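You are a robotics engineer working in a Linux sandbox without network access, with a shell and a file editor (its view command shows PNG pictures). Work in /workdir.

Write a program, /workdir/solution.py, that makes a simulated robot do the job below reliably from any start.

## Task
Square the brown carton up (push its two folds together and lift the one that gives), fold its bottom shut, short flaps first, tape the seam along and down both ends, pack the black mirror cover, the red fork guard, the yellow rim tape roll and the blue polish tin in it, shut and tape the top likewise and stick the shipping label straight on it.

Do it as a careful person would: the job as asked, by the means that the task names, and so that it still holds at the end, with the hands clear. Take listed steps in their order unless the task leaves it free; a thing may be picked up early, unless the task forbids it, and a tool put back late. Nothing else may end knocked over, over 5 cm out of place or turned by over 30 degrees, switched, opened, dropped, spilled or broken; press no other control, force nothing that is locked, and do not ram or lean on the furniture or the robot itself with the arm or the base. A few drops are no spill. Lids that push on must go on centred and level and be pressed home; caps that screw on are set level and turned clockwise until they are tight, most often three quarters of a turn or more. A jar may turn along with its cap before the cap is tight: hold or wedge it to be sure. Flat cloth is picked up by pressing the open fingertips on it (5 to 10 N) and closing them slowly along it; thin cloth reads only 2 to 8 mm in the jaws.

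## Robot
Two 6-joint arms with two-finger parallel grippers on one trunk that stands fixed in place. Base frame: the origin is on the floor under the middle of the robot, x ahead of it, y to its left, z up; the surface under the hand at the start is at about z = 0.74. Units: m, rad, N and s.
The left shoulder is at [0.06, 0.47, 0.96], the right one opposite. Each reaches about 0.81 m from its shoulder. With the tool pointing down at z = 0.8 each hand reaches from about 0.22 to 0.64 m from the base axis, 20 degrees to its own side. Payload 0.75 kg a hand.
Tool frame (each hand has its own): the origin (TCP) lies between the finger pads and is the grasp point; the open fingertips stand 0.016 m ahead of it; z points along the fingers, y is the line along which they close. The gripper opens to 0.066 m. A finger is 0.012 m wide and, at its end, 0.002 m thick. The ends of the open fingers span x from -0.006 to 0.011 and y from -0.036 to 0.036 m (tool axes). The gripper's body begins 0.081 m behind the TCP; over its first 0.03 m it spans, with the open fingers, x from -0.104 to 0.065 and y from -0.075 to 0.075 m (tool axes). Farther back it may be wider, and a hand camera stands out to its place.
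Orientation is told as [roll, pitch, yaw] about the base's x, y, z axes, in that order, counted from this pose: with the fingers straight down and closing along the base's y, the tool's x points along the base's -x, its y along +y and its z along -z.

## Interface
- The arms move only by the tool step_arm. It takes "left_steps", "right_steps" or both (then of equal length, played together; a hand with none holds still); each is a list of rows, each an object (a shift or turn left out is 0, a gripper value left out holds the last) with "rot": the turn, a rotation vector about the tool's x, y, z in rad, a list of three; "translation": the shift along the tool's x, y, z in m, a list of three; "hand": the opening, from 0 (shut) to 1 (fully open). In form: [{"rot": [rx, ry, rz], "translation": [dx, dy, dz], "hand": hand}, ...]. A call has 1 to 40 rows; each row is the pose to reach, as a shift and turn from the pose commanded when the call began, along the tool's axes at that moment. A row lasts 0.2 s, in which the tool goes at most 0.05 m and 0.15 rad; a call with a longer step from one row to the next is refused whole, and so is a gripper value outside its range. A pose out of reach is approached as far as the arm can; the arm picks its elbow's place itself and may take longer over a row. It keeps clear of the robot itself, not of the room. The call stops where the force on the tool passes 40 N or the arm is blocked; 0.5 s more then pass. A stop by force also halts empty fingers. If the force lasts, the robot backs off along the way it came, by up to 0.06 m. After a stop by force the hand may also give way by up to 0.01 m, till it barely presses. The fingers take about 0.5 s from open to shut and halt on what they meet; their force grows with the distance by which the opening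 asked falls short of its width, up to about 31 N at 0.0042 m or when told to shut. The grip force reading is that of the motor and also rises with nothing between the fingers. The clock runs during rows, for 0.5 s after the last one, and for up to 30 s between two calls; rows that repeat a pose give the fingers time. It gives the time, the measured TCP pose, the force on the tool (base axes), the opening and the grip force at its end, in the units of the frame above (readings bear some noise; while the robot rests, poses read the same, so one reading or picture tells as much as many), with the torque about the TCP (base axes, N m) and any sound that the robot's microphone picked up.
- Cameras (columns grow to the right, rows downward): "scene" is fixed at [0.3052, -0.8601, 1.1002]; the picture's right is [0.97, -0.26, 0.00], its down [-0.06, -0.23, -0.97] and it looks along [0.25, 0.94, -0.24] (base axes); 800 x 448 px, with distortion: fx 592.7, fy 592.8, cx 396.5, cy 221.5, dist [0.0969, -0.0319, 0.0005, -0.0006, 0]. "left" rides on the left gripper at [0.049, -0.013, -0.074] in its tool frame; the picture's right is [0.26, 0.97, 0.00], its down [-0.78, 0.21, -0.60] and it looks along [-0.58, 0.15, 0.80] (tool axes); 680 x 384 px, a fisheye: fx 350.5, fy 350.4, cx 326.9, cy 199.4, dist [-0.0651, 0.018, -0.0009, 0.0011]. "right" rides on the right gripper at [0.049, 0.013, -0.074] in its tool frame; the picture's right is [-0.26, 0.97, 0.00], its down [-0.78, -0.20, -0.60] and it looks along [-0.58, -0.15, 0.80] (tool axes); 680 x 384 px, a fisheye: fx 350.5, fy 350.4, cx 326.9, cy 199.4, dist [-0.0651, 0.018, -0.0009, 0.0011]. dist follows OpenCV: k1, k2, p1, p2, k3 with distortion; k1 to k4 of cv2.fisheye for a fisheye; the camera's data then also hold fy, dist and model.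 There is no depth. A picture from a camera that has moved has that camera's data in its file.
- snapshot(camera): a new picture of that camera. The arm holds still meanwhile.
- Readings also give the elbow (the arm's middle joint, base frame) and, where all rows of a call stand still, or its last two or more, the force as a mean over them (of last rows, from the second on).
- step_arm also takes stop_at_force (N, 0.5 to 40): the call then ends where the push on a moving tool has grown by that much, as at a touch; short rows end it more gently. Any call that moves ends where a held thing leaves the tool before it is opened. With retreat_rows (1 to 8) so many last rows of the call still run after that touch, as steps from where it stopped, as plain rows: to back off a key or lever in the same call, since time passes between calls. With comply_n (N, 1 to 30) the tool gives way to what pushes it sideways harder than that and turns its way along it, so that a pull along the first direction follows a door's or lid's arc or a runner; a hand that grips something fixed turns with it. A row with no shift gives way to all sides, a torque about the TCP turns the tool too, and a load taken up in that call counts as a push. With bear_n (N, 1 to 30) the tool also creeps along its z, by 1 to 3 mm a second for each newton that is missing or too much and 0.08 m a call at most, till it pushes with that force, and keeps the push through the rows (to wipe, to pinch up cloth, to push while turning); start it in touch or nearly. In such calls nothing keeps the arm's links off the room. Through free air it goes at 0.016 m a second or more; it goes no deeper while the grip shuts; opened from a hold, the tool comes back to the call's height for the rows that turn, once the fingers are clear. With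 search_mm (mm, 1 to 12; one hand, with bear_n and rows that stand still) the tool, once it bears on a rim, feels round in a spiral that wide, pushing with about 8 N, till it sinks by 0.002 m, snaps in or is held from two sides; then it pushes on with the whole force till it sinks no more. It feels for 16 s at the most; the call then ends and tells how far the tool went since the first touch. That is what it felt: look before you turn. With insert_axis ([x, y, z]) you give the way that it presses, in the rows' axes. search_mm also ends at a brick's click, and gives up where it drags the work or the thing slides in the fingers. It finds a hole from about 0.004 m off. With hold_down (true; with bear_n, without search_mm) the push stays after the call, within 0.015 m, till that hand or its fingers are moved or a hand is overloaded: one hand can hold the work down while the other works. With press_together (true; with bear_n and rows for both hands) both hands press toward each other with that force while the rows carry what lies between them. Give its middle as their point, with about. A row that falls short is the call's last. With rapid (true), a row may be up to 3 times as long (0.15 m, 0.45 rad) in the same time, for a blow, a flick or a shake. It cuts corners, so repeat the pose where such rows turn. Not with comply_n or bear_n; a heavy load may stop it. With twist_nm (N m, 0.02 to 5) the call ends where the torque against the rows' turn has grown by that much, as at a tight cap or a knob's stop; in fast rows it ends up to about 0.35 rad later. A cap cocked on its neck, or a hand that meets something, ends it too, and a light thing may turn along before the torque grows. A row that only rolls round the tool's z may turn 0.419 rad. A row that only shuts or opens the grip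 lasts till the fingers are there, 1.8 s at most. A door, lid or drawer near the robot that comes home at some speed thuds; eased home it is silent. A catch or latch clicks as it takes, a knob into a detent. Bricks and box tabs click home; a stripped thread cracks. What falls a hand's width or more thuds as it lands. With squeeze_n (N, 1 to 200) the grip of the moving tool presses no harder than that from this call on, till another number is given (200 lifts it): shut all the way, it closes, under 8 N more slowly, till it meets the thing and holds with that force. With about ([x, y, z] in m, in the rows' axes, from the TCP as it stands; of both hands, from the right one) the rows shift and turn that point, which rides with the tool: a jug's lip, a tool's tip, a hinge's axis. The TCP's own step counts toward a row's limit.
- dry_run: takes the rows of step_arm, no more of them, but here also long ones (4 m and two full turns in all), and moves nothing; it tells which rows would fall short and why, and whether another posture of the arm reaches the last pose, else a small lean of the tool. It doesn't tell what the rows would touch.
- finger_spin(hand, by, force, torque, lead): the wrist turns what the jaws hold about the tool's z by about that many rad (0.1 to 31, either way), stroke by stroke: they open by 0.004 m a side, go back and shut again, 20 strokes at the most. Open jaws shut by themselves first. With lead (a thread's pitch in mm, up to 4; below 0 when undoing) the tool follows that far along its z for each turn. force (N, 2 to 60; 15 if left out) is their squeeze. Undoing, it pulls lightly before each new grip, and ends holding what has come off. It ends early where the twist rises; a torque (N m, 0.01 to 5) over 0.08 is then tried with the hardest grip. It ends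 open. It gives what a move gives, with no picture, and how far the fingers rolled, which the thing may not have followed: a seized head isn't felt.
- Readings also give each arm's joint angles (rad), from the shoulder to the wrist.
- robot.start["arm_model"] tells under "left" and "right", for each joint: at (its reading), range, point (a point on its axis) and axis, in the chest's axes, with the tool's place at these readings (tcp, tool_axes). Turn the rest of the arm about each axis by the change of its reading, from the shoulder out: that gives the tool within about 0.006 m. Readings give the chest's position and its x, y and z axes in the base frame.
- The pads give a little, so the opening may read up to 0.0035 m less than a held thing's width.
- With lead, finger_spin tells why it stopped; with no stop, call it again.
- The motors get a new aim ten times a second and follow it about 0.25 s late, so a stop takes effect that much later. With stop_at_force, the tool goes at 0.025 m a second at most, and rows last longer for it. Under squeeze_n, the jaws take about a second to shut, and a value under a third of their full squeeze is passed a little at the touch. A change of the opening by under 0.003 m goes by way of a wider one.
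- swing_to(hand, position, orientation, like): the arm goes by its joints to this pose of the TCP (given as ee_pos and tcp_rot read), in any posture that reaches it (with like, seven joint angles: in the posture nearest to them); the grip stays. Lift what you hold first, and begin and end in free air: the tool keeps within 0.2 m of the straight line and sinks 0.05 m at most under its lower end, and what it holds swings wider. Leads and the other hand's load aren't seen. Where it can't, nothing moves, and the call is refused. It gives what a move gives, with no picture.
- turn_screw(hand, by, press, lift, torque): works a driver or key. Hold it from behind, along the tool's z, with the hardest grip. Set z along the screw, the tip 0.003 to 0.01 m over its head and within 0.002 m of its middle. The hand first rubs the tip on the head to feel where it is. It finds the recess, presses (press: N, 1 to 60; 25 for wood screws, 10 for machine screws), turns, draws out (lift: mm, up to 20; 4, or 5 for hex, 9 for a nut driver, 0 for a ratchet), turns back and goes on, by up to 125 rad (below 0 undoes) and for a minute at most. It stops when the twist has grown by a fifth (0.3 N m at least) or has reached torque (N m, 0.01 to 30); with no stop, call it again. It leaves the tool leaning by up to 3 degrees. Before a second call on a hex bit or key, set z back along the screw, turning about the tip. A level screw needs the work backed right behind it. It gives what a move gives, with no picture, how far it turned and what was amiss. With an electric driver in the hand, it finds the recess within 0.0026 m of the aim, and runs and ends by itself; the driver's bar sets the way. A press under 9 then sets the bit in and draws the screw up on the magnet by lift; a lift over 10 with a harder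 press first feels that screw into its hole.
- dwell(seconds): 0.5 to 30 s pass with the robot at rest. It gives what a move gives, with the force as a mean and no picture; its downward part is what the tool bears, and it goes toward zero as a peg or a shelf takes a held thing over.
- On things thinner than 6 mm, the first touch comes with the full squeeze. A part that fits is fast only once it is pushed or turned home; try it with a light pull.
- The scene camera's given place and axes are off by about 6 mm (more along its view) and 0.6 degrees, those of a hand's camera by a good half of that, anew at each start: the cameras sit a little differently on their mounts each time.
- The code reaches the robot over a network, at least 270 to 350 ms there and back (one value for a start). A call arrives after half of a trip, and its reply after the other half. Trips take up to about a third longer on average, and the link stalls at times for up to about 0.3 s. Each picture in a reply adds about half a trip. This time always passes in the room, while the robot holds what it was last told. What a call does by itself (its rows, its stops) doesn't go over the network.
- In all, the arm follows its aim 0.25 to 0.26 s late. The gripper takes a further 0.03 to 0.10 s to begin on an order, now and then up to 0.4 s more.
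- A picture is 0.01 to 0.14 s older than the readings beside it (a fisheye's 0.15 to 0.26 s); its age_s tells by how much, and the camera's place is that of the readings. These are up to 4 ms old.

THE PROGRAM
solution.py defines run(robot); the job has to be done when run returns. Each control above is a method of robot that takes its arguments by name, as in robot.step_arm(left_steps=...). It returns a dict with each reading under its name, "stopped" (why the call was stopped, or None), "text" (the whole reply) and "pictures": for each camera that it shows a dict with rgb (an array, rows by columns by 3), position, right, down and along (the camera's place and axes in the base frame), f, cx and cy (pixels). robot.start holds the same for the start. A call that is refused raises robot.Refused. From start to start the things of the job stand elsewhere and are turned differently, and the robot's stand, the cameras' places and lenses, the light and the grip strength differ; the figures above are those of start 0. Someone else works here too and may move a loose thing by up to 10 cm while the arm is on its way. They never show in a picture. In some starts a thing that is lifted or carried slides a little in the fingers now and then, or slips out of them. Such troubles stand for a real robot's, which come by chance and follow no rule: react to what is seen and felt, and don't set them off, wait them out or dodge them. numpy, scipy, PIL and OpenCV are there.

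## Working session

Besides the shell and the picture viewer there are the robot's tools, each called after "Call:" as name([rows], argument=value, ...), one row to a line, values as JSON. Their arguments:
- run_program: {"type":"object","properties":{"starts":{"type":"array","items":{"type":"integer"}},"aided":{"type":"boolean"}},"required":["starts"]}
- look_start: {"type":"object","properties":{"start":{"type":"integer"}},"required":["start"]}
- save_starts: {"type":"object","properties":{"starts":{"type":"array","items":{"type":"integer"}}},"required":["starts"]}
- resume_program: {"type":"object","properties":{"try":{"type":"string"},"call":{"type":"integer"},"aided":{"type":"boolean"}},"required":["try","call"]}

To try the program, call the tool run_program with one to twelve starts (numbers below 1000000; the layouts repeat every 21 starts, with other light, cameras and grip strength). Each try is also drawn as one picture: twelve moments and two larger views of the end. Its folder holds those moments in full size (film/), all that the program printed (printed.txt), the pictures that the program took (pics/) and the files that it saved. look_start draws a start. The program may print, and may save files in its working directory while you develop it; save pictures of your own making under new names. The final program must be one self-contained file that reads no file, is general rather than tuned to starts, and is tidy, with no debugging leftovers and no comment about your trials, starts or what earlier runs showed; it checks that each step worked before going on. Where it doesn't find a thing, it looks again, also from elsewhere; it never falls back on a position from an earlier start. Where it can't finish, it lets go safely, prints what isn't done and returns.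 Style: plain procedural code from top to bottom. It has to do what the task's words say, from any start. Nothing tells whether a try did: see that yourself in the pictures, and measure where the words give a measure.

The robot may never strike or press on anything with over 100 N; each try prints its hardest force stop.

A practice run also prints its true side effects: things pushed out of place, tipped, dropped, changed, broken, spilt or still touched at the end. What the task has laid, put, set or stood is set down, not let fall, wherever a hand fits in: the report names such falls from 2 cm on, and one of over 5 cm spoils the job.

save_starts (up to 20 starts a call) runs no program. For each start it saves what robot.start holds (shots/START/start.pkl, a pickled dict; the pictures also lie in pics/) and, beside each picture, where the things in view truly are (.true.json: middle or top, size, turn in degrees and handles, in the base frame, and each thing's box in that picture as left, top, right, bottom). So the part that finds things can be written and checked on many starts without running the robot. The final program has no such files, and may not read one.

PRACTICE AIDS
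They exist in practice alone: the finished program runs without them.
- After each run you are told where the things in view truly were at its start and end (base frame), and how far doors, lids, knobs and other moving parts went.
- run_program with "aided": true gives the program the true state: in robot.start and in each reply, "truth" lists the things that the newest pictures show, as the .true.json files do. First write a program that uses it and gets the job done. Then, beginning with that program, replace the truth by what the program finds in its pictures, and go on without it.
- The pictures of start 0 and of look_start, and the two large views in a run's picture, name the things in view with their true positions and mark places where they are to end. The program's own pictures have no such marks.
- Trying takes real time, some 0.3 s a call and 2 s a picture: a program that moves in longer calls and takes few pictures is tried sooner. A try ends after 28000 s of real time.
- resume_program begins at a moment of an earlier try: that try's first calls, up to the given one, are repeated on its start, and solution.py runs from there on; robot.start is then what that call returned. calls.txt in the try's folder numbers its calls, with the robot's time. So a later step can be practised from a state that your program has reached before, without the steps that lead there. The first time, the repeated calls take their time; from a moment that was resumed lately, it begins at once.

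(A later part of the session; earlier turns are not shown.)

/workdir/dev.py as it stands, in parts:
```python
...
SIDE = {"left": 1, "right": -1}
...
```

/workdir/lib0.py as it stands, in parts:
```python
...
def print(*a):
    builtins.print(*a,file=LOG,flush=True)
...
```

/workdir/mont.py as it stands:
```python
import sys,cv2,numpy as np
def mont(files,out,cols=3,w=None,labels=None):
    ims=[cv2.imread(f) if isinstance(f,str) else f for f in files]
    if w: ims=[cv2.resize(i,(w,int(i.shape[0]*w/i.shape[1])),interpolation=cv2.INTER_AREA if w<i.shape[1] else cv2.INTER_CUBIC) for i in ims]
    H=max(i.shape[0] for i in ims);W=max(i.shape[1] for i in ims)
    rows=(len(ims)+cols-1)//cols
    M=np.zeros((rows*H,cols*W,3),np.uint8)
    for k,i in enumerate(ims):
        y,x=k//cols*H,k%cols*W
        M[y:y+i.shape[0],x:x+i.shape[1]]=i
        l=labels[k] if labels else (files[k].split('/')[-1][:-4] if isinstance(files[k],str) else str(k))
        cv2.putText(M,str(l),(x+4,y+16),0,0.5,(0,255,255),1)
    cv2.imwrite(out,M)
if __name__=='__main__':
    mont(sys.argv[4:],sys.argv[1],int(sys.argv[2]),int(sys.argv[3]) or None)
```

```bash
cd /workdir && ls && cat mk && cat src/a_base.py
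```

```text
__pycache__
cals.py
dev.py
exp.py
kin.py
last.py
lg
lib0.py
mk
mont.py
pics
runs
shots
solution.py
src
start0
t1.py
t2.py
t3.py
t4.py
t5.py
tmp
vis0.py
#!/bin/bash
cd /workdir; cat src/[a-y]*.py src/z_dev.py > dev.py; cat dev.py cals.py exp.py > solution.py; python3 -m py_compile solution.py
from types import SimpleNamespace

import cv2
import numpy as np
from scipy.optimize import least_squares
from scipy.spatial.transform import Rotation

X, Y, Z = np.eye(3)
SIDE = {"left": 1, "right": -1}
TABLE = 0.74
DOWN = np.diag([-1.0, 1.0, -1.0])        # tool axes with the fingers straight down
JOINT_RANGE = np.array([[-3.0, 3.0], [-1.78, 1.19], [0.33, 3.07], [-3.0, 3.0], [-1.8, 2.16], [-3.0, 3.0]])
FRICTION = np.radians([0.25, 0.55, 0.45, 0.2, 0.22, 0.28])     # how far each joint trails its command
DROOP = np.radians([0.0, 0.0, 0.0, 0.0, 0.0, 0.0])

state = SimpleNamespace()


class Trouble(Exception):
    """A step that did not work and cannot be mended."""


# ---------------------------------------------------------------- geometry

def vec(*a):
    return np.array(a, float)


def unit(v):
    return np.asarray(v, float) / np.linalg.norm(v)


def turn(axis, degrees):
    return Rotation.from_rotvec(unit(axis) * np.radians(degrees)).as_matrix()


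def rotvec(R):
    return Rotation.from_matrix(R).as_rotvec()


def from_rotvec(v):
    return Rotation.from_rotvec(v).as_matrix()


def heading(v):
    return np.degrees(np.arctan2(v[1], v[0]))


def wrap(degrees, period=360):
    return (degrees + period / 2) % period - period / 2


def tool_axes(along, x):
    """Tool axes with the fingers along `along` and the camera's side toward `x`."""
    z = unit(along)
    y = unit(np.cross(z, x))
    return np.column_stack([np.cross(y, z), y, z])


def between(a, b, t):
    return a[0] + (b[0] - a[0]) * t, a[1] @ from_rotvec(rotvec(a[1].T @ b[1]) * t)


def placed(point, R, target):
    """The tool pose with axes R that has `point` (tool frame) at `target`."""
    return target - R @ point, R


def shifted(pose, by):
    return pose[0] + by, pose[1]


# ---------------------------------------------------------------- kinematics

def spin_z(a):
    return np.array([[np.cos(a), -np.sin(a), 0], [np.sin(a), np.cos(a), 0], [0, 0, 1]])


def spin_y(a):
    return np.array([[np.cos(a), 0, np.sin(a)], [0, 1, 0], [-np.sin(a), 0, np.cos(a)]])


def forward(hand, q):
    s = SIDE[hand]
    R = spin_z(-s * q[0]) @ spin_y(q[1])
    p = vec(0.06, 0.47 * s, 0.96) + R @ vec(0.0595, 0, 0.3)
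    R = R @ spin_y(q[2])
    p = p + 0.3 * R[:, 2]
    R = R @ spin_z(-s * q[3]) @ spin_y(q[4]) @ spin_z(-s * q[5])
    return p + 0.1997 * R[:, 2], R


def inverse(hand, pose, near=None):
    """Joint angles for a pose (the arm stretched where it is too far), wrist posture nearest to `near`."""
    p, R = pose
    s = SIDE[hand]
    w = p - 0.1997 * R[:, 2] - vec(0.06, 0.47 * s, 0.96)
    waist, out = np.arctan2(w[1], w[0]), np.hypot(w[0], w[1])
    upper, crank = np.hypot(0.0595, 0.3), np.arctan2(0.0595, 0.3)
    bend = np.arccos(np.clip((w @ w - upper ** 2 - 0.09) / (0.6 * upper), -1, 1))
    shoulder = np.arctan2(out, w[2]) - np.arctan2(0.3 * np.sin(bend), upper + 0.3 * np.cos(bend)) - crank
    M = (spin_z(waist) @ spin_y(shoulder + bend + crank)).T @ R
    q = vec(-s * waist, shoulder, bend + crank, -s * np.arctan2(M[1, 2], M[0, 2]),
            np.arccos(np.clip(M[2, 2], -1, 1)), -s * np.arctan2(M[2, 1], -M[2, 0]))
    if near is None:
        return q
    options = [q, q * vec(1, 1, 1, 1, -1, 1) + vec(0, 0, 0, np.pi, 0, np.pi)]
    options = [near + wrap(o - near, 2 * np.pi) for o in options]
    return min(options, key=lambda o: np.abs(o - near).sum())


def joint_room(q):
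    """How far the joints are from their ends; below 0 the pose is out of reach."""
    return min((q - JOINT_RANGE[:, 0]).min(), (JOINT_RANGE[:, 1] - q).min())


# ---------------------------------------------------------------- motion

def read_joints(hand):
    reply = state.reply
    pose = np.array(reply[hand + "_ee_pos"]), Rotation.from_euler("xyz", reply[hand + "_tcp_rot"]).as_matrix() @ DOWN
    return inverse(hand, pose, np.delete(np.array(reply[hand + "_joint angles"]), 2))


def where(hand):
    """The true pose of a hand."""
    return forward(hand, read_joints(hand) + state.arm[hand].offset)


def aim(hand):
    """The true pose that a hand was last sent to."""
    return forward(hand, state.arm[hand].target)


def width(hand):
    return state.reply[hand + "_width"]


def begin(robot):
    state.robot, state.reply, state.white = robot, robot.start, {}
    state.arm = {hand: SimpleNamespace(offset=np.zeros(6), mount=np.zeros(6)) for hand in SIDE}
    for hand in SIDE:
        take_stock(hand)


def take_stock(hand):
    """Take the place where the arm has come to rest as its aim and its command."""
    arm = state.arm[hand]
    arm.command = forward(hand, read_joints(hand))
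    arm.target = read_joints(hand) + arm.offset
    arm.trim, arm.way = np.zeros(6), np.zeros(6)


def lead(arm, q, trim):
    """Joint command that brings the soft joints to the true angles q."""
    change = q + trim - arm.target - arm.trim
    arm.way = np.clip(arm.way + change / np.radians(0.12), -1, 1)
    arm.target, arm.trim = q, trim
    return q + trim - arm.offset + DROOP + FRICTION * arm.way


def swing(hand, pose):
    """Go by the joints through free air; this also sets the command afresh."""
    arm = state.arm[hand]
    q = lead(arm, inverse(hand, pose), np.zeros(6))
    arm.command = p, R = forward(hand, q)
    state.reply = state.robot.swing_to(hand=hand, position=p.tolist(), like=np.insert(q, 2, 0.0).tolist(),
                                       orientation=Rotation.from_matrix(R @ DOWN).as_euler("xyz").tolist())


def play(commands, grip, options):
    """Send commanded poses as rows. Returns False where the robot stopped short of them."""
    for first in range(0, len(next(iter(commands.values()))), 40):
        steps = {}
        for hand, poses in commands.items():
            p0, R0 = state.arm[hand].command
            opening = {"hand": grip[hand]} if hand in grip else {}
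            steps[hand + "_steps"] = [dict(rot=rotvec(R0.T @ R).tolist(), translation=(R0.T @ (p - p0)).tolist(), **opening)
                                      for p, R in poses[first:first + 40]]
            state.arm[hand].command = poses[first:first + 40][-1]
        state.reply = state.robot.step_arm(**steps, **options)
        if state.reply["stopped"] or "out of reach" in state.reply["text"]:
            for hand in commands:
                take_stock(hand)
            return False
    return True


def go(ways, grip=None, pace=0.03, rest=0, **options):
    """Lead the hands through lists of true poses, side by side, at `pace` metres a row."""
    poses = {hand: [] for hand in ways}
    for k in range(len(next(iter(ways.values())))):
        legs = {hand: (ways[hand][k - 1] if k else aim(hand), ways[hand][k]) for hand in ways}
        rows = max(max(np.linalg.norm(b[0] - a[0]) / pace, np.linalg.norm(rotvec(a[1].T @ b[1])) / min(0.11, 6 * pace))
                   for a, b in legs.values())
        rows = max(1, int(np.ceil(rows - 1e-6)))
        for hand, (a, b) in legs.items():
            poses[hand] += [between(a, b, (i + 1) / rows) for i in range(rows)]
    commands = {}
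    for hand in ways:
        arm = state.arm[hand]
        commands[hand] = [forward(hand, lead(arm, inverse(hand, pose, arm.target), arm.trim)) for pose in poses[hand]]
        commands[hand] += commands[hand][-1:] * rest
    return play(commands, grip or {}, options)


def move(hand, *poses, grip=None, **options):
    return go({hand: list(poses)}, None if grip is None else {hand: grip}, **options)


def set_grip(hand, opening, **options):
    return play({hand: [state.arm[hand].command]}, {hand: opening}, options)


def settle(*hands, within=0.0015, rounds=2):
    """In free air: trim the joints till the hands truly are where they were sent."""
    for _ in range(rounds):
        commands = {}
        for hand in hands:
            arm = state.arm[hand]
            if np.linalg.norm(where(hand)[0] - aim(hand)[0]) > within:
                error = np.clip(arm.target - read_joints(hand) - arm.offset, -0.03, 0.03)
                error[np.abs(error) < np.radians(0.1)] = 0
                goal = forward(hand, lead(arm, arm.target, arm.trim + error))
                commands[hand] = [between(arm.command, goal, 0.5), goal]
        if not commands:
            return
        play(commands, {}, {})
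```

```bash
cd /workdir && cat src/b_vision.py && cat src/z_dev.py && cat exp.py && cat last.py lg
```

```text
# ---------------------------------------------------------------- cameras

def nominal_mount(hand):
    s = SIDE[hand]
    along = unit(vec(-0.577, 0.153 * s, 0.802))
    right = unit(np.cross(np.cross(along, vec(0.256 * s, 0.9666, 0)), along))
    return vec(0.0487, -0.0128 * s, -0.0738), np.column_stack([right, np.cross(along, right), along])


def mount(hand, error):
    p, R = nominal_mount(hand)
    return p + error[:3], from_rotvec(error[3:]) @ R


def camera_pose(view, offset, mount_error):
    p, R = forward(view.hand, view.joints + offset)
    at, axes = mount(view.hand, mount_error)
    return p + R @ at, R @ axes


def look(hand):
    """A picture from a hand's camera, with its true pose and its colours relative to the table's green."""
    picture = state.robot.snapshot(camera=hand)["pictures"][hand]
    at, axes = nominal_mount(hand)
    R = Rotation.from_matrix(np.column_stack([picture["right"], picture["down"], picture["along"]])).as_matrix() @ axes.T
    view = SimpleNamespace(hand=hand, lens=picture, joints=inverse(hand, (picture["position"] - R @ at, R), read_joints(hand)))
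    view.pose = camera_pose(view, state.arm[hand].offset, state.arm[hand].mount)
    view.rgb = cv2.GaussianBlur(picture["rgb"].astype(np.float32), (0, 0), 0.8)
    logs = np.log(cv2.GaussianBlur(view.rgb, (0, 0), 0.9) + 4)
    tone = np.dstack([logs[..., 0] - logs[..., 1], logs[..., 2] - logs[..., 1], logs[..., 1]])
    if hand not in state.white:
        green = (tone[..., 0] < -0.1) & (tone[..., 1] < -0.04) & (view.rgb[..., 1] > 45)
        state.white[hand] = np.median(tone[green], axis=0)
    view.tone = tone - state.white[hand].astype(np.float32)
    return view


def is_table(tone):
    return (np.hypot(tone[..., 0], tone[..., 1]) < 0.13) & (tone[..., 2] > -1.0)


def is_card(tone):
    return (tone[..., 0] > 0.37) & (tone[..., 0] < 0.66) & (tone[..., 1] < -0.05) & (tone[..., 1] > -0.4)


def project(view, points, pose=None):
    p, R = pose or view.pose
    c, k = view.lens, view.lens["dist"]
    Q = (np.atleast_2d(points) - p) @ R
    r = np.hypot(Q[:, 0], Q[:, 1]) + 1e-12
    t = np.arctan2(r, Q[:, 2])
    t2 = np.minimum(t * t, 2.5)
    s = t * (1 + t2 * (k[0] + t2 * (k[1] + t2 * (k[2] + t2 * k[3])))) / r
    return np.column_stack([Q[:, 0] * s * c["f"] + c["cx"], Q[:, 1] * s * c["fy"] + c["cy"]])


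def rays(view, pixels):
    c, k = view.lens, view.lens["dist"]
    pixels = np.atleast_2d(pixels)
    x, y = (pixels[:, 0] - c["cx"]) / c["f"], (pixels[:, 1] - c["cy"]) / c["fy"]
    t = d = np.hypot(x, y) + 1e-12
    for _ in range(10):
        t = d / (1 + t ** 2 * (k[0] + t ** 2 * (k[1] + t ** 2 * (k[2] + t ** 2 * k[3]))))
    return np.column_stack([x / d * np.sin(t), y / d * np.sin(t), np.cos(t)]) @ view.pose[1].T


def on_level(view, pixels, z):
    d = rays(view, pixels)
    return view.pose[0] + d * ((z - view.pose[0][2]) / np.minimum(d[:, 2], -1e-3))[:, None]


def sample(image, pixels, outside=0.0):
    """Picture values at an array of pixels (rows by columns by 2)."""
    pixels = pixels.astype(np.float32)
    return cv2.remap(image, pixels[..., 0], pixels[..., 1], cv2.INTER_LINEAR, borderValue=(outside,) * 3)


def dotted(lines, spacing=0.006):
    """Points along lines (from, to, outward) with each point's direction and outward side."""
    parts = []
    for a, b, out in lines:
        n = max(3, int(np.linalg.norm(b - a) / spacing))
        parts.append((np.linspace(a, b, n), np.tile(unit(b - a), (n, 1)), np.tile(out, (n, 1))))
    return [np.concatenate(column) for column in zip(*parts)]


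def find_edges(view, dots, reach, strength, pose=None):
    """Seek the edge across each dot, up to `reach` pixels away. Gives its pixel, its normal and whether it was found.

    strength(rgb, tone) scores each place of the profiles, which run outward in half pixels."""
    points, along, out = dots
    middle = project(view, points, pose)
    normal = (project(view, points + along * 1e-4, pose) - middle)[:, ::-1] * vec(1, -1)
    normal /= np.linalg.norm(normal, axis=1, keepdims=True) + 1e-12
    normal *= np.where(((project(view, points + out * 1e-4, pose) - middle) * normal).sum(1) < 0, -1, 1)[:, None]
    steps = np.arange(-reach - 8, reach + 8.1, 0.5)
    pixels = middle[:, None] + normal[:, None] * steps[None, :, None]
    score = strength(sample(view.rgb, pixels), sample(view.tone, pixels, -9.0))
    k, best = np.arange(len(points)), score[:, 16:-16].argmax(1) + 16
    a, b, c = score[k, best - 1], score[k, best], score[k, best + 1]
    fine = np.where((a > 0) & (c > 0), np.clip((a - c) / np.minimum(2 * (a - 2 * b + c), -1e-6), -1, 1), 0)
    return middle + normal * (steps[best] + 0.5 * fine)[:, None], normal, b > 1


def misfit(view, points, edges, pose=None):
    pixels, normal, found = edges
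    return ((project(view, points, pose) - pixels) * normal).sum(1) * found


def ahead(profiles, pixels):
    """The profiles' values so many pixels farther out."""
    return np.roll(profiles, -int(2 * pixels), axis=1)


def fall(profiles):
    return ahead(profiles, -1) - ahead(profiles, 1)


def card_on_table(rgb, tone):
    card, table = is_card(tone), is_table(tone)
    return fall(rgb[..., 0]) / 10 * (ahead(card, -3) & ahead(card, -5) & (ahead(table, 3) | ahead(table, 6)))


def finger_edge(rgb, tone):
    light = rgb.max(2)
    return -fall(light) / 8 * (ahead(tone[..., 2], -3) < -0.55)


# ---------------------------------------------------------------- calibration

def finger_dots():
    """Outline of the open fingertips, in the tool frame."""
    lines = []
    for s in (1, -1):
        back, a, b, pad = (vec(x, y * s, z) for x, y, z in ((0.014, 0.0487, -0.012), (0.0094, 0.0331, 0.016),
                                                          (-0.001, 0.033, 0.016), (-0.0116, 0.0359, -0.014)))
        lines += [(0.8 * a + 0.2 * b, 0.2 * a + 0.8 * b, vec(0, -s, 1)), (0.9 * b + 0.1 * pad, pad, vec(-1, -s, 0)),
                  (0.9 * a + 0.1 * back, back, vec(1, 0, 0.5))]
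    return dotted(lines, 0.0015)


def flat_dots(place):
    """Outline of the flat carton's upper face; place is (x, y, heading from its right fold to its left)."""
    lines = [(vec(-0.1795, -0.045, 0.0128), vec(-0.1795, 0.045, 0.0128), -X)]
    for s in (1, -1):
        lines += [(vec(0.173, 0.123 * s, 0.0075), vec(0.037, 0.123 * s, 0.012), Y * s),
                  (vec(0.023, 0.1266 * s, 0.0128), vec(-0.17, 0.1266 * s, 0.0128), Y * s),
                  (vec(0.1785, 0.055 * s, 0.0072), vec(0.1785, 0.118 * s, 0.0072), X),
                  (vec(-0.1756, 0.058 * s, 0.0128), vec(-0.1756, 0.12 * s, 0.0128), -X)]
    points, along, out = (a @ spin_z(np.radians(place[2])).T for a in dotted(lines))
    return points + vec(place[0], place[1], TABLE), along, out


def survey(views, test, z, cell=0.005):
    """A map of the table at height z: +1 where `test` holds, -1 where bare table shows. Rows go along x."""
    xs, ys = np.arange(0.05, 0.85, cell), np.arange(-0.55, 0.7, cell)
    grid = np.dstack([*np.meshgrid(xs, ys, indexing="ij"), np.full((len(xs), len(ys)), z)])
    votes = np.zeros(grid.shape[:2], np.float32)
    for view in views:
        tone = sample(view.tone, project(view, grid.reshape(-1, 3)).reshape(len(xs), len(ys), 2), -9.0)
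        votes += test(tone).astype(np.float32) - is_table(tone)
    return np.sign(votes), grid


def rough_flat(views):
    """Where the flat carton lies, to a centimetre or two, or None."""
    votes, grid = survey(views, is_card, TABLE + 0.01)
    span = np.arange(-56, 57) * 0.005
    dx, dy = np.meshgrid(span, span, indexing="ij")
    best = (0.3, None)
    for angle in range(30, 151, 3):
        a, b = unit(turn(Z, angle) @ X)[:2]
        beyond = np.maximum(np.abs(dx * a + dy * b) - 0.179, np.abs(dy * a - dx * b) - 0.125)
        kernel = (beyond < 0) - 0.7 * ((beyond > 0) & (beyond < 0.03))
        score = cv2.filter2D(votes, -1, (kernel / (beyond < 0).sum()).astype(np.float32), borderType=cv2.BORDER_CONSTANT)
        i, j = np.unravel_index(score.argmax(), score.shape)
        if score[i, j] > best[0]:
            best = (score[i, j], vec(grid[i, j, 0], grid[i, j, 1], angle))
    return best[1]


def facing(hand, R, target, distance):
    """The tool pose with axes R whose camera looks at `target`, drawn toward the shoulder till it is in reach."""
    at, axes = nominal_mount(hand)
    pose = placed(at + axes[:, 2] * distance, R, target)
    home = vec(0.33, 0.33 * SIDE[hand], 1.0)
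    for t in np.linspace(0, 1, 21):
        trial = pose[0] + (home - pose[0]) * t, R
        if joint_room(inverse(hand, trial)) > 0.1:
            break
    return trial


def park(hand):
    move(hand, (vec(0.3, 0.42 * SIDE[hand], 1.04), DOWN))


def mount_shift(views):
    """How the camera sits on its hand, from the fingertips' outline in the mean of the pictures."""
    mean = SimpleNamespace(lens=views[0].lens, rgb=np.mean([v.rgb for v in views], 0), tone=np.mean([v.tone for v in views], 0))
    dots, error = finger_dots(), np.zeros(6)
    for reach in (25, 14, 6, 3):
        edges = find_edges(mean, dots, reach, finger_edge, mount(views[0].hand, error))
        error = least_squares(lambda e: np.r_[misfit(mean, dots[0], edges, mount(views[0].hand, e)), e[:3] / 0.002, e[3:] / 0.003],
                              error, loss="soft_l1").x
    return error, lambda e: misfit(mean, dots[0], edges, mount(views[0].hand, e))


def fit_arms(views, place):
    """Joint offsets, camera mounts and the flat carton's place from pictures of it. Also gives each picture's fit."""
    fingers = {hand: mount_shift([v for v in views if v.hand == hand]) for hand in SIDE}
    part = {"left": slice(3, 15), "right": slice(15, 27)}
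    spread = np.r_[np.radians([0.6, 0.6, 0.6, 2.5, 1.5, 3.0]), [0.004] * 3, [0.006] * 3]
    x = np.r_[place, np.zeros(6), fingers["left"][0], np.zeros(6), fingers["right"][0]]

    def pose(view, x):
        return camera_pose(view, x[part[view.hand]][:6], x[part[view.hand]][6:])

    def errors(x):
        points = flat_dots(x[:3])[0]
        return np.concatenate([misfit(v, points, e, pose(v, x)) * 0.5 for v, e in zip(views, edges)]
                              + [np.r_[fingers[hand][1](x[part[hand]][6:]), x[part[hand]] / spread] for hand in SIDE])

    for reach in (45, 25, 12, 5, 3):
        dots = flat_dots(x[:3])
        edges = [find_edges(v, dots, reach, card_on_table, pose(v, x)) for v in views]
        x = least_squares(errors, x, loss="soft_l1", f_scale=max(1.0, reach / 10), max_nfev=8,
                          x_scale=np.r_[0.01, 0.01, 1, spread, spread]).x
    dots = flat_dots(x[:3])
    edges = [find_edges(v, dots, 20, card_on_table, pose(v, x)) for v in views]
    fits = [(np.abs(misfit(v, dots[0], e, pose(v, x)))[e[2]] < 2.5).sum() / max(e[2].sum(), 20) for v, e in zip(views, edges)]
    return x[:3], {hand: x[part[hand]] for hand in SIDE}, np.array(fits)


def overview():
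    """Pictures of the whole table from above."""
    views = []
    for y, yaw in ((0.36, 0), (0.2, -35)):
        go({hand: [(vec(0.38, y * s, 1.06), turn(Z, yaw * s) @ turn(Y, 25) @ DOWN)] for hand, s in SIDE.items()}, rest=1)
        views += [look(hand) for hand in SIDE]
    return views


def calibrate():
    """Learn the arms' true joint angles and camera mounts from the flat carton. Gives the carton's place."""
    for hand in SIDE:
        swing(hand, (vec(0.33, 0.36 * SIDE[hand], 1.06), DOWN))
    for _ in range(3):
        place = rough_flat(overview())
        if place is None:
            continue
        views = []
        for hand, s in SIDE.items():
            park("right" if hand == "left" else "left")
            for lean, pitch, roll in ((55, 0, -20), (50, -15, -90), (20, 15, -80), (5, 20, 0), (30, 0, 50), (60, 10, 60)):
                R = turn(X, -lean * s) @ turn(Y, pitch) @ DOWN @ turn(Z, roll * s)
                pose = facing(hand, R, vec(place[0], place[1], TABLE), 0.33)
                move(hand, (np.maximum(pose[0], vec(0.24, -1, 0.89)), R), rest=1)
                views.append(look(hand))
        park("right")
        place, arms, fits = fit_arms(views, place)
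        if fits.min() > 0.6:
            for hand in SIDE:
                arm = state.arm[hand]
                arm.offset, arm.mount = arms[hand][:6], arms[hand][6:]
                arm.target = arm.target + arm.offset
            return place
    raise Trouble("the flat carton was not found")


# ================= DEV ONLY
import builtins, pickle, time
np.set_printoptions(precision=3, suppress=True, linewidth=170)
LOG = open('log.txt', 'w') if __name__ != 'dev' else None
def log(*a):
    builtins.print(*a, file=LOG, flush=True)
DEV = SimpleNamespace(n=0, verbose=True, pics=[])
class Spy:
    def __init__(self, robot): self.r = robot; self.start = robot.start; self.Refused = robot.Refused
    def __getattr__(self, name):
        def call(**kw):
            r = getattr(self.r, name)(**kw); DEV.n += 1; DEV.last = r
            extra = [l for l in r['text'].split('\n') if not l.startswith(('t:', 'left_', 'right_', 'chest', 'left joints', 'right joints', 'taken'))]
            if extra and name != 'snapshot': log('   !! #%d' % DEV.n, extra)
            return r
        return call
def truth(r=None):
    return {t['name'].replace('brown carton ', ''): t for t in (r or DEV.last).get('truth', [])}
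def show(tag='', what=('wall', 'flap', 'carton', 'gun'), hands='lr'):
    out = []
    for n, t in sorted(truth().items()):
        if not any(w in n for w in what): continue
        if 'now' in t: out.append('%s %d' % (''.join(w[0] for w in n.split()).upper(), t['now']))
        else: out.append('%s %s y%d t%s' % (n.split()[-1], t.get('centre', t.get('top')), t['yaw'], t.get('tilt')))
    hs = []
    for h in SIDE:
        if h[0] in hands: hs.append('%s e%s F%s w%.0f' % (h[0].upper(), ((where(h)[0] - aim(h)[0]) * 1000).round(0).astype(int), np.round(state.reply[h + '_ft_force']).astype(int), width(h) * 1000))
    log('#%d %s' % (DEV.n, tag), ' '.join(hs), '|', ', '.join(out))
def snap(c='scene'):
    return state.robot.snapshot(camera=c)
def set_cal(cal):
    for h in SIDE:
        a = state.arm[h]; a.offset, a.mount = np.radians(cal[h][:6]), np.array(cal[h][6:]) / 1000; a.target = a.target + a.offset
def get_cal():
    return {h: np.r_[np.degrees(state.arm[h].offset), state.arm[h].mount * 1000].round(2).tolist() for h in SIDE}
def run(robot):
    begin(Spy(robot)); DEV.last=robot.start
    global fit_arms, rough_flat, play
    f0,r0,p0=fit_arms,rough_flat,play
    lag=[]
    def fit_arms(v,p):
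        t=time.time(); r=f0(v,p); log('fit',p,r[0],r[2],time.time()-t); return r
    def play(c,g,o):
        r=p0(c,g,o)
        for h in c:
            a=state.arm[h]; lag.append((h,a.target-a.offset,read_joints(h),inverse(h,a.command,a.target),a.way.copy()))
        return r
    place=calibrate()
    log(get_cal())
    for h in SIDE:
        for p in ([.4,.2,.9],[.35,.15,.95],[.45,.3,.86],[.45,.3,.88]):
            move(h,(vec(*p)*vec(1,SIDE[h],1),turn(X,-30*SIDE[h])@DOWN)); show('mv',(),h[0])
            settle(h,rounds=1,within=0.0005); show('  s1',(),h[0])
            settle(h,rounds=1,within=0.0005); show('  s2',(),h[0])
    pickle.dump(lag,open('lag.pkl','wb'))
import sys,glob,cv2
from mont import *
# usage: last.py pattern cols width [from] [to] [run]
d=sorted(glob.glob('runs/*'),key=lambda s:int(s.split('/')[1].split('_')[0]))[-1] if len(sys.argv)<7 else glob.glob('runs/%s*'%sys.argv[6])[0]
f=[x for x in sorted(glob.glob(d+'/pics/*%s*.png'%sys.argv[1].replace('all',''))) if '/000_' not in x]
a=int(sys.argv[4]) if len(sys.argv)>4 else 0
b=int(sys.argv[5]) if len(sys.argv)>5 else 999
f=f[a:b]; print(d,len(f))
mont(f,'tmp/m1.png',int(sys.argv[2]),int(sys.argv[3]))
#!/bin/bash
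d=$(ls -d /workdir/runs/* | sort -t/ -k4 -n | tail -1); echo $d; cat $d/log.txt | cut -c1-${1:-200}; tail -15 $d/printed.txt
```

View /workdir/start0/pics/000_scene.png

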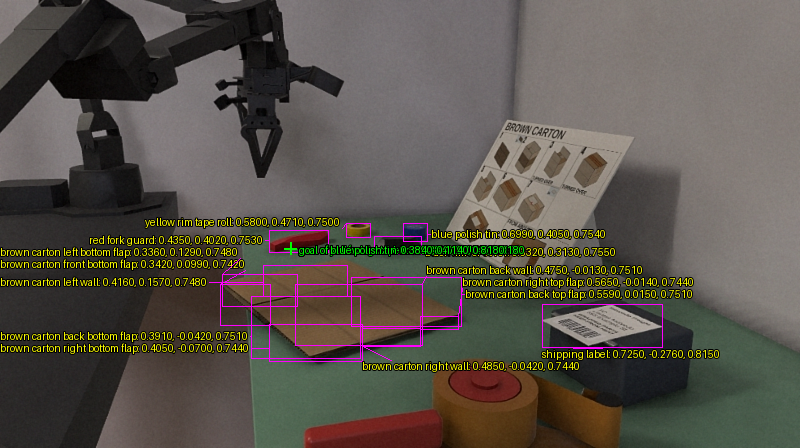

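```bash
cd /workdir && ls runs tmp | head -80; cat shots/3/pics/*scene*.true.json | python3 -c "
import json,sys
d=json.load(sys.stdin)
for t in (d if isinstance(d,list) else d.get('things',d)): print(t)
"
```

```text
runs:
002_start1
003_start16
004_start18
005_start6
006_start3
007_start4
007_start6
008_start3
009_start11
009_start3
009_start6

tmp:
m1.png
m2.png
{'name': 'brown carton', 'centre': [0.38, 0.145, 0.742], 'size': [0.21, 0.101, 0.004], 'yaw': -90.0, 'tilt': 0, 'foot_top_z': [0.74, 0.743]}
{'name': 'black mirror cover', 'centre': [0.309, 0.455, 0.755], 'size': [0.102, 0.049, 0.03], 'yaw': -99.0, 'tilt': 0, 'foot_top_z': [0.74, 0.77], 'box': [289, 242, 315, 267]}
{'name': 'brown carton inside', 'top': [0.335, 0.145, 0.818], 'size': [0.198, 0.138], 'yaw': -90.0}
{'name': 'red fork guard', 'centre': [0.476, 0.427, 0.753], 'size': [0.13, 0.042, 0.025], 'yaw': 81.0, 'tilt': 0, 'foot_top_z': [0.74, 0.765], 'box': [374, 238, 395, 258]}
{'name': 'yellow rim tape roll', 'centre': [0.571, 0.298, 0.75], 'size': [0.056, 0.056, 0.02], 'yaw': 113.0, 'tilt': 0, 'foot_top_z': [0.74, 0.76], 'box': [437, 257, 466, 275]}
{'name': 'blue polish tin', 'centre': [0.444, 0.308, 0.754], 'size': [0.056, 0.056, 0.028], 'yaw': 96.0, 'tilt': 0, 'foot_top_z': [0.74, 0.768], 'box': [370, 256, 400, 279]}
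{'name': 'shipping label', 'centre': [0.535, -0.185, 0.815], 'size': [0.076, 0.114, 0.0], 'yaw': -90.0, 'tilt': 0, 'foot_top_z': [0.814, 0.816], 'box': [517, 309, 653, 348]}
{'name': 'brown carton back bottom flap', 'centre': [0.291, -0.005, 0.751], 'handles': [[0.261, -0.039, 0.751]], 'moves': 'turns', 'axis': [0.0, -1.0, 0.0], 'pivot': [0.329, -0.005, 0.751], 'now': 0.0, 'shut_open': [90.0, 0.0], 'box': [291, 312, 379, 384]}
{'name': 'brown carton right bottom flap', 'centre': [0.295, -0.035, 0.744], 'handles': [[0.265, -0.011, 0.744]], 'moves': 'turns', 'axis': [0.0, 1.0, -0.03], 'pivot': [0.333, -0.035, 0.744], 'now': -0.0, 'shut_open': [90.0, 0.0], 'box': [313, 376, 382, 387]}
{'name': 'brown carton back wall', 'centre': [0.38, -0.005, 0.751], 'moves': 'turns', 'axis': [-1.0, 0.0, 0.0], 'pivot': [0.38, -0.11, 0.749], 'now': 178.0, 'shut_open': [90.0, 0.0], 'box': [343, 305, 464, 377]}
{'name': 'brown carton right wall', 'centre': [0.38, -0.035, 0.744], 'moves': 'turns', 'axis': [-1.0, 0.0, 0.0], 'pivot': [0.38, 0.04, 0.743], 'now': 2.0, 'shut_open': [90.0, 0.0], 'box': [380, 367, 460, 379]}
{'name': 'brown carton front bottom flap', 'centre': [0.291, 0.145, 0.742], 'handles': [[0.261, 0.179, 0.742]], 'moves': 'turns', 'axis': [0.0, 1.0, 0.0], 'pivot': [0.329, 0.145, 0.742], 'now': 0.0, 'shut_open': [90.0, 0.0], 'box': [283, 292, 298, 340]}
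{'name': 'brown carton left bottom flap', 'centre': [0.295, 0.175, 0.748], 'handles': [[0.265, 0.151, 0.749]], 'moves': 'turns', 'axis': [0.0, -1.0, 0.03], 'pivot': [0.333, 0.175, 0.748], 'now': 0.0, 'shut_open': [90.0, 0.0], 'box': [285, 286, 347, 317]}
{'name': 'brown carton back top flap', 'centre': [0.469, -0.005, 0.751], 'handles': [[0.499, -0.005, 0.751]], 'moves': 'turns', 'axis': [0.0, 1.0, 0.0], 'pivot': [0.431, -0.005, 0.751], 'now': 0.0, 'shut_open': [90.0, 0.0], 'box': [412, 301, 521, 365]}
{'name': 'brown carton right top flap', 'centre': [0.465, -0.035, 0.744], 'handles': [[0.495, -0.035, 0.744]], 'moves': 'turns', 'axis': [0.0, -1.0, 0.03], 'pivot': [0.427, -0.035, 0.744], 'now': -0.0, 'shut_open': [90.0, 0.0], 'box': [459, 358, 518, 368]}
{'name': 'brown carton left wall', 'centre': [0.38, 0.175, 0.748], 'moves': 'turns', 'axis': [-1.0, 0.0, 0.0], 'pivot': [0.38, 0.1, 0.749], 'now': 2.0, 'shut_open': [90.0, 0.0], 'box': [330, 281, 409, 312]}
```

```bash
cd /workdir && cat > cals.py <<'E'
CAL={11:({'left':[1.05,0.37,-0.61,-2.57,-0.49,1.34,0.97,-1.52,1.82,3.51,-2.94,-1.37],'right':[-0.58,-0.06,-0.37,1.85,0.61,0.28,0.91,-1.44,4.12,-1.28,-4.73,-6.04]},[0.302,0.104,90.75]),
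3:({'left':[-0.76,0.2,-0.32,-0.03,1.28,-1.99,-3.09,0.24,1.33,-8.44,-11.84,1.98],'right':[0.74,0.21,-0.37,0.5,-2.14,1.9,-0.84,-1.07,-3.13,2.68,-0.42,-4.31]},[0.381,0.074,90.9]),
6:({'left':[0.37,-0.08,0.39,-2.58,0.96,3.9,1.88,-0.67,-2.62,-0.43,1.41,-4.27],'right':[0.68,0.59,-1.08,0.24,-0.48,-0.6,-1.86,-0.82,-1.94,-6.53,-0.53,1.11]},[0.449,0.033,92.8])}
E
cat > t6.py <<'E'
import pickle,glob,numpy as np
np.set_printoptions(precision=2,suppress=True,linewidth=170)
from dev import *
for f in glob.glob('runs/009_*/lag.pkl'):
    L=pickle.load(open(f,'rb'))
    for h in SIDE:
        D=[l for l in L if l[0]==h]
        e=np.degrees([l[2]-l[3] for l in D]); w=np.array([l[4] for l in D])
        out=[]
        for j in range(6):
            A=np.c_[np.ones(len(D)),w[:,j]]; c=np.linalg.lstsq(A,e[:,j],rcond=None)[0]
            out.append('%5.2f %5.2f (%.2f)'%(c[0],c[1],np.std(e[:,j]-A@c)))
        print(f[5:16],h[0],len(D),' | '.join(out))
E
python3 t6.py
```

```text
009_start3/ l 21 -0.01 -0.19 (0.11) |  0.87 -0.72 (0.22) |  0.56 -0.50 (0.29) | -0.15 -0.12 (0.22) | -0.04 -0.16 (0.23) | -0.05 -0.23 (0.21)
009_start3/ r 22  0.06 -0.23 (0.08) |  0.81 -0.68 (0.19) |  0.70 -0.51 (0.27) | -0.13 -0.20 (0.20) | -0.17 -0.14 (0.19) |  0.00 -0.27 (0.23)
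009_start11 l 21 -0.01 -0.30 (0.20) |  0.87 -0.61 (0.34) |  0.33 -0.43 (0.32) | -0.22 -0.16 (0.27) |  0.05 -0.16 (0.20) | -0.06 -0.39 (0.50)
009_start11 r 22 -0.10 -0.14 (0.18) |  0.93 -0.65 (0.35) |  0.39 -0.44 (0.33) | -0.33 -0.23 (0.37) |  0.13 -0.10 (0.32) |  0.17 -0.25 (0.48)
009_start6/ l 21 -0.00 -0.27 (0.13) |  0.83 -0.58 (0.28) |  0.74 -0.57 (0.25) | -0.08 -0.20 (0.22) | -0.18 -0.13 (0.17) | -0.12 -0.38 (0.24)
009_start6/ r 22  0.00 -0.18 (0.12) |  0.84 -0.59 (0.26) |  0.55 -0.45 (0.17) | -0.13 -0.15 (0.20) | -0.05 -0.10 (0.20) | -0.03 -0.32 (0.23)
```

```bash
cd /workdir && sed -i 's/^FRICTION = .*/FRICTION = np.radians([0.22, 0.58, 0.46, 0.17, 0.14, 0.27])    # how far each joint trails its command/; s/^DROOP = .*/DROOP = np.radians([0.0, -0.85, -0.55, 0.15, 0.0, 0.0])         # what makes up for the sag under the arm'"'"'s weight/' src/a_base.py && cat > lay.py <<'E'
import json,glob,sys,pickle,numpy as np,cv2
# plan view of all layouts
W=[]
for s in range(20):
    T={}
    for f in glob.glob('shots/%d/pics/*.true.json'%s):
        d=json.load(open(f))
        for t in (d if isinstance(d,list) else d.get('things',d)): T[t['name']]=t
    im=np.full((330,460,3),255,np.uint8)
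    def P(x,y): return (int((0.62-y)*400),int((0.85-x)*400))
    for x in np.arange(0.1,0.85,0.1): cv2.line(im,P(x,.62),P(x,-.53),(225,225,225))
    for y in np.arange(-.5,0.65,0.1): cv2.line(im,P(0.85,y),P(0,y),(225,225,225) if abs(y)>.01 else (150,150,150))
    def rect(c,sz,yaw,col):
        a=np.radians(yaw);u=np.array([np.cos(a),np.sin(a)]);v=np.array([-u[1],u[0]])
        cv2.polylines(im,[np.array([P(*(np.array(c[:2])+i*u*sz[0]/2+j*v*sz[1]/2)) for i,j in((1,1),(1,-1),(-1,-1),(-1,1))])],True,col,2)
    for n,t in T.items():
        if n=='brown carton':
            a=np.radians(t['yaw']); rect(np.array(t['centre'][:2])+0.075*np.array([np.cos(a),np.sin(a)]),(.358,.25),t['yaw'],(40,90,150))
        elif 'size' in t and 'carton' not in n:
            col={'black':(0,0,0),'red':(0,0,255),'yello':(0,200,220),'blue':(255,0,0),'shipp':(150,150,150)}
            rect(t['centre'],t['size'],t['yaw'],[v for k,v in col.items() if n.startswith(k)][0] if any(n.startswith(k) for k in col) else (200,0,200))
    cv2.putText(im,str(s),(5,25),0,0.8,(0,0,0),2)
    W.append(im)
cv2.imwrite('tmp/m2.png',np.vstack([np.hstack(W[i*4:i*4+4]) for i in range(5)]))
E
python3 lay.py
```

```text
(no output)
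```

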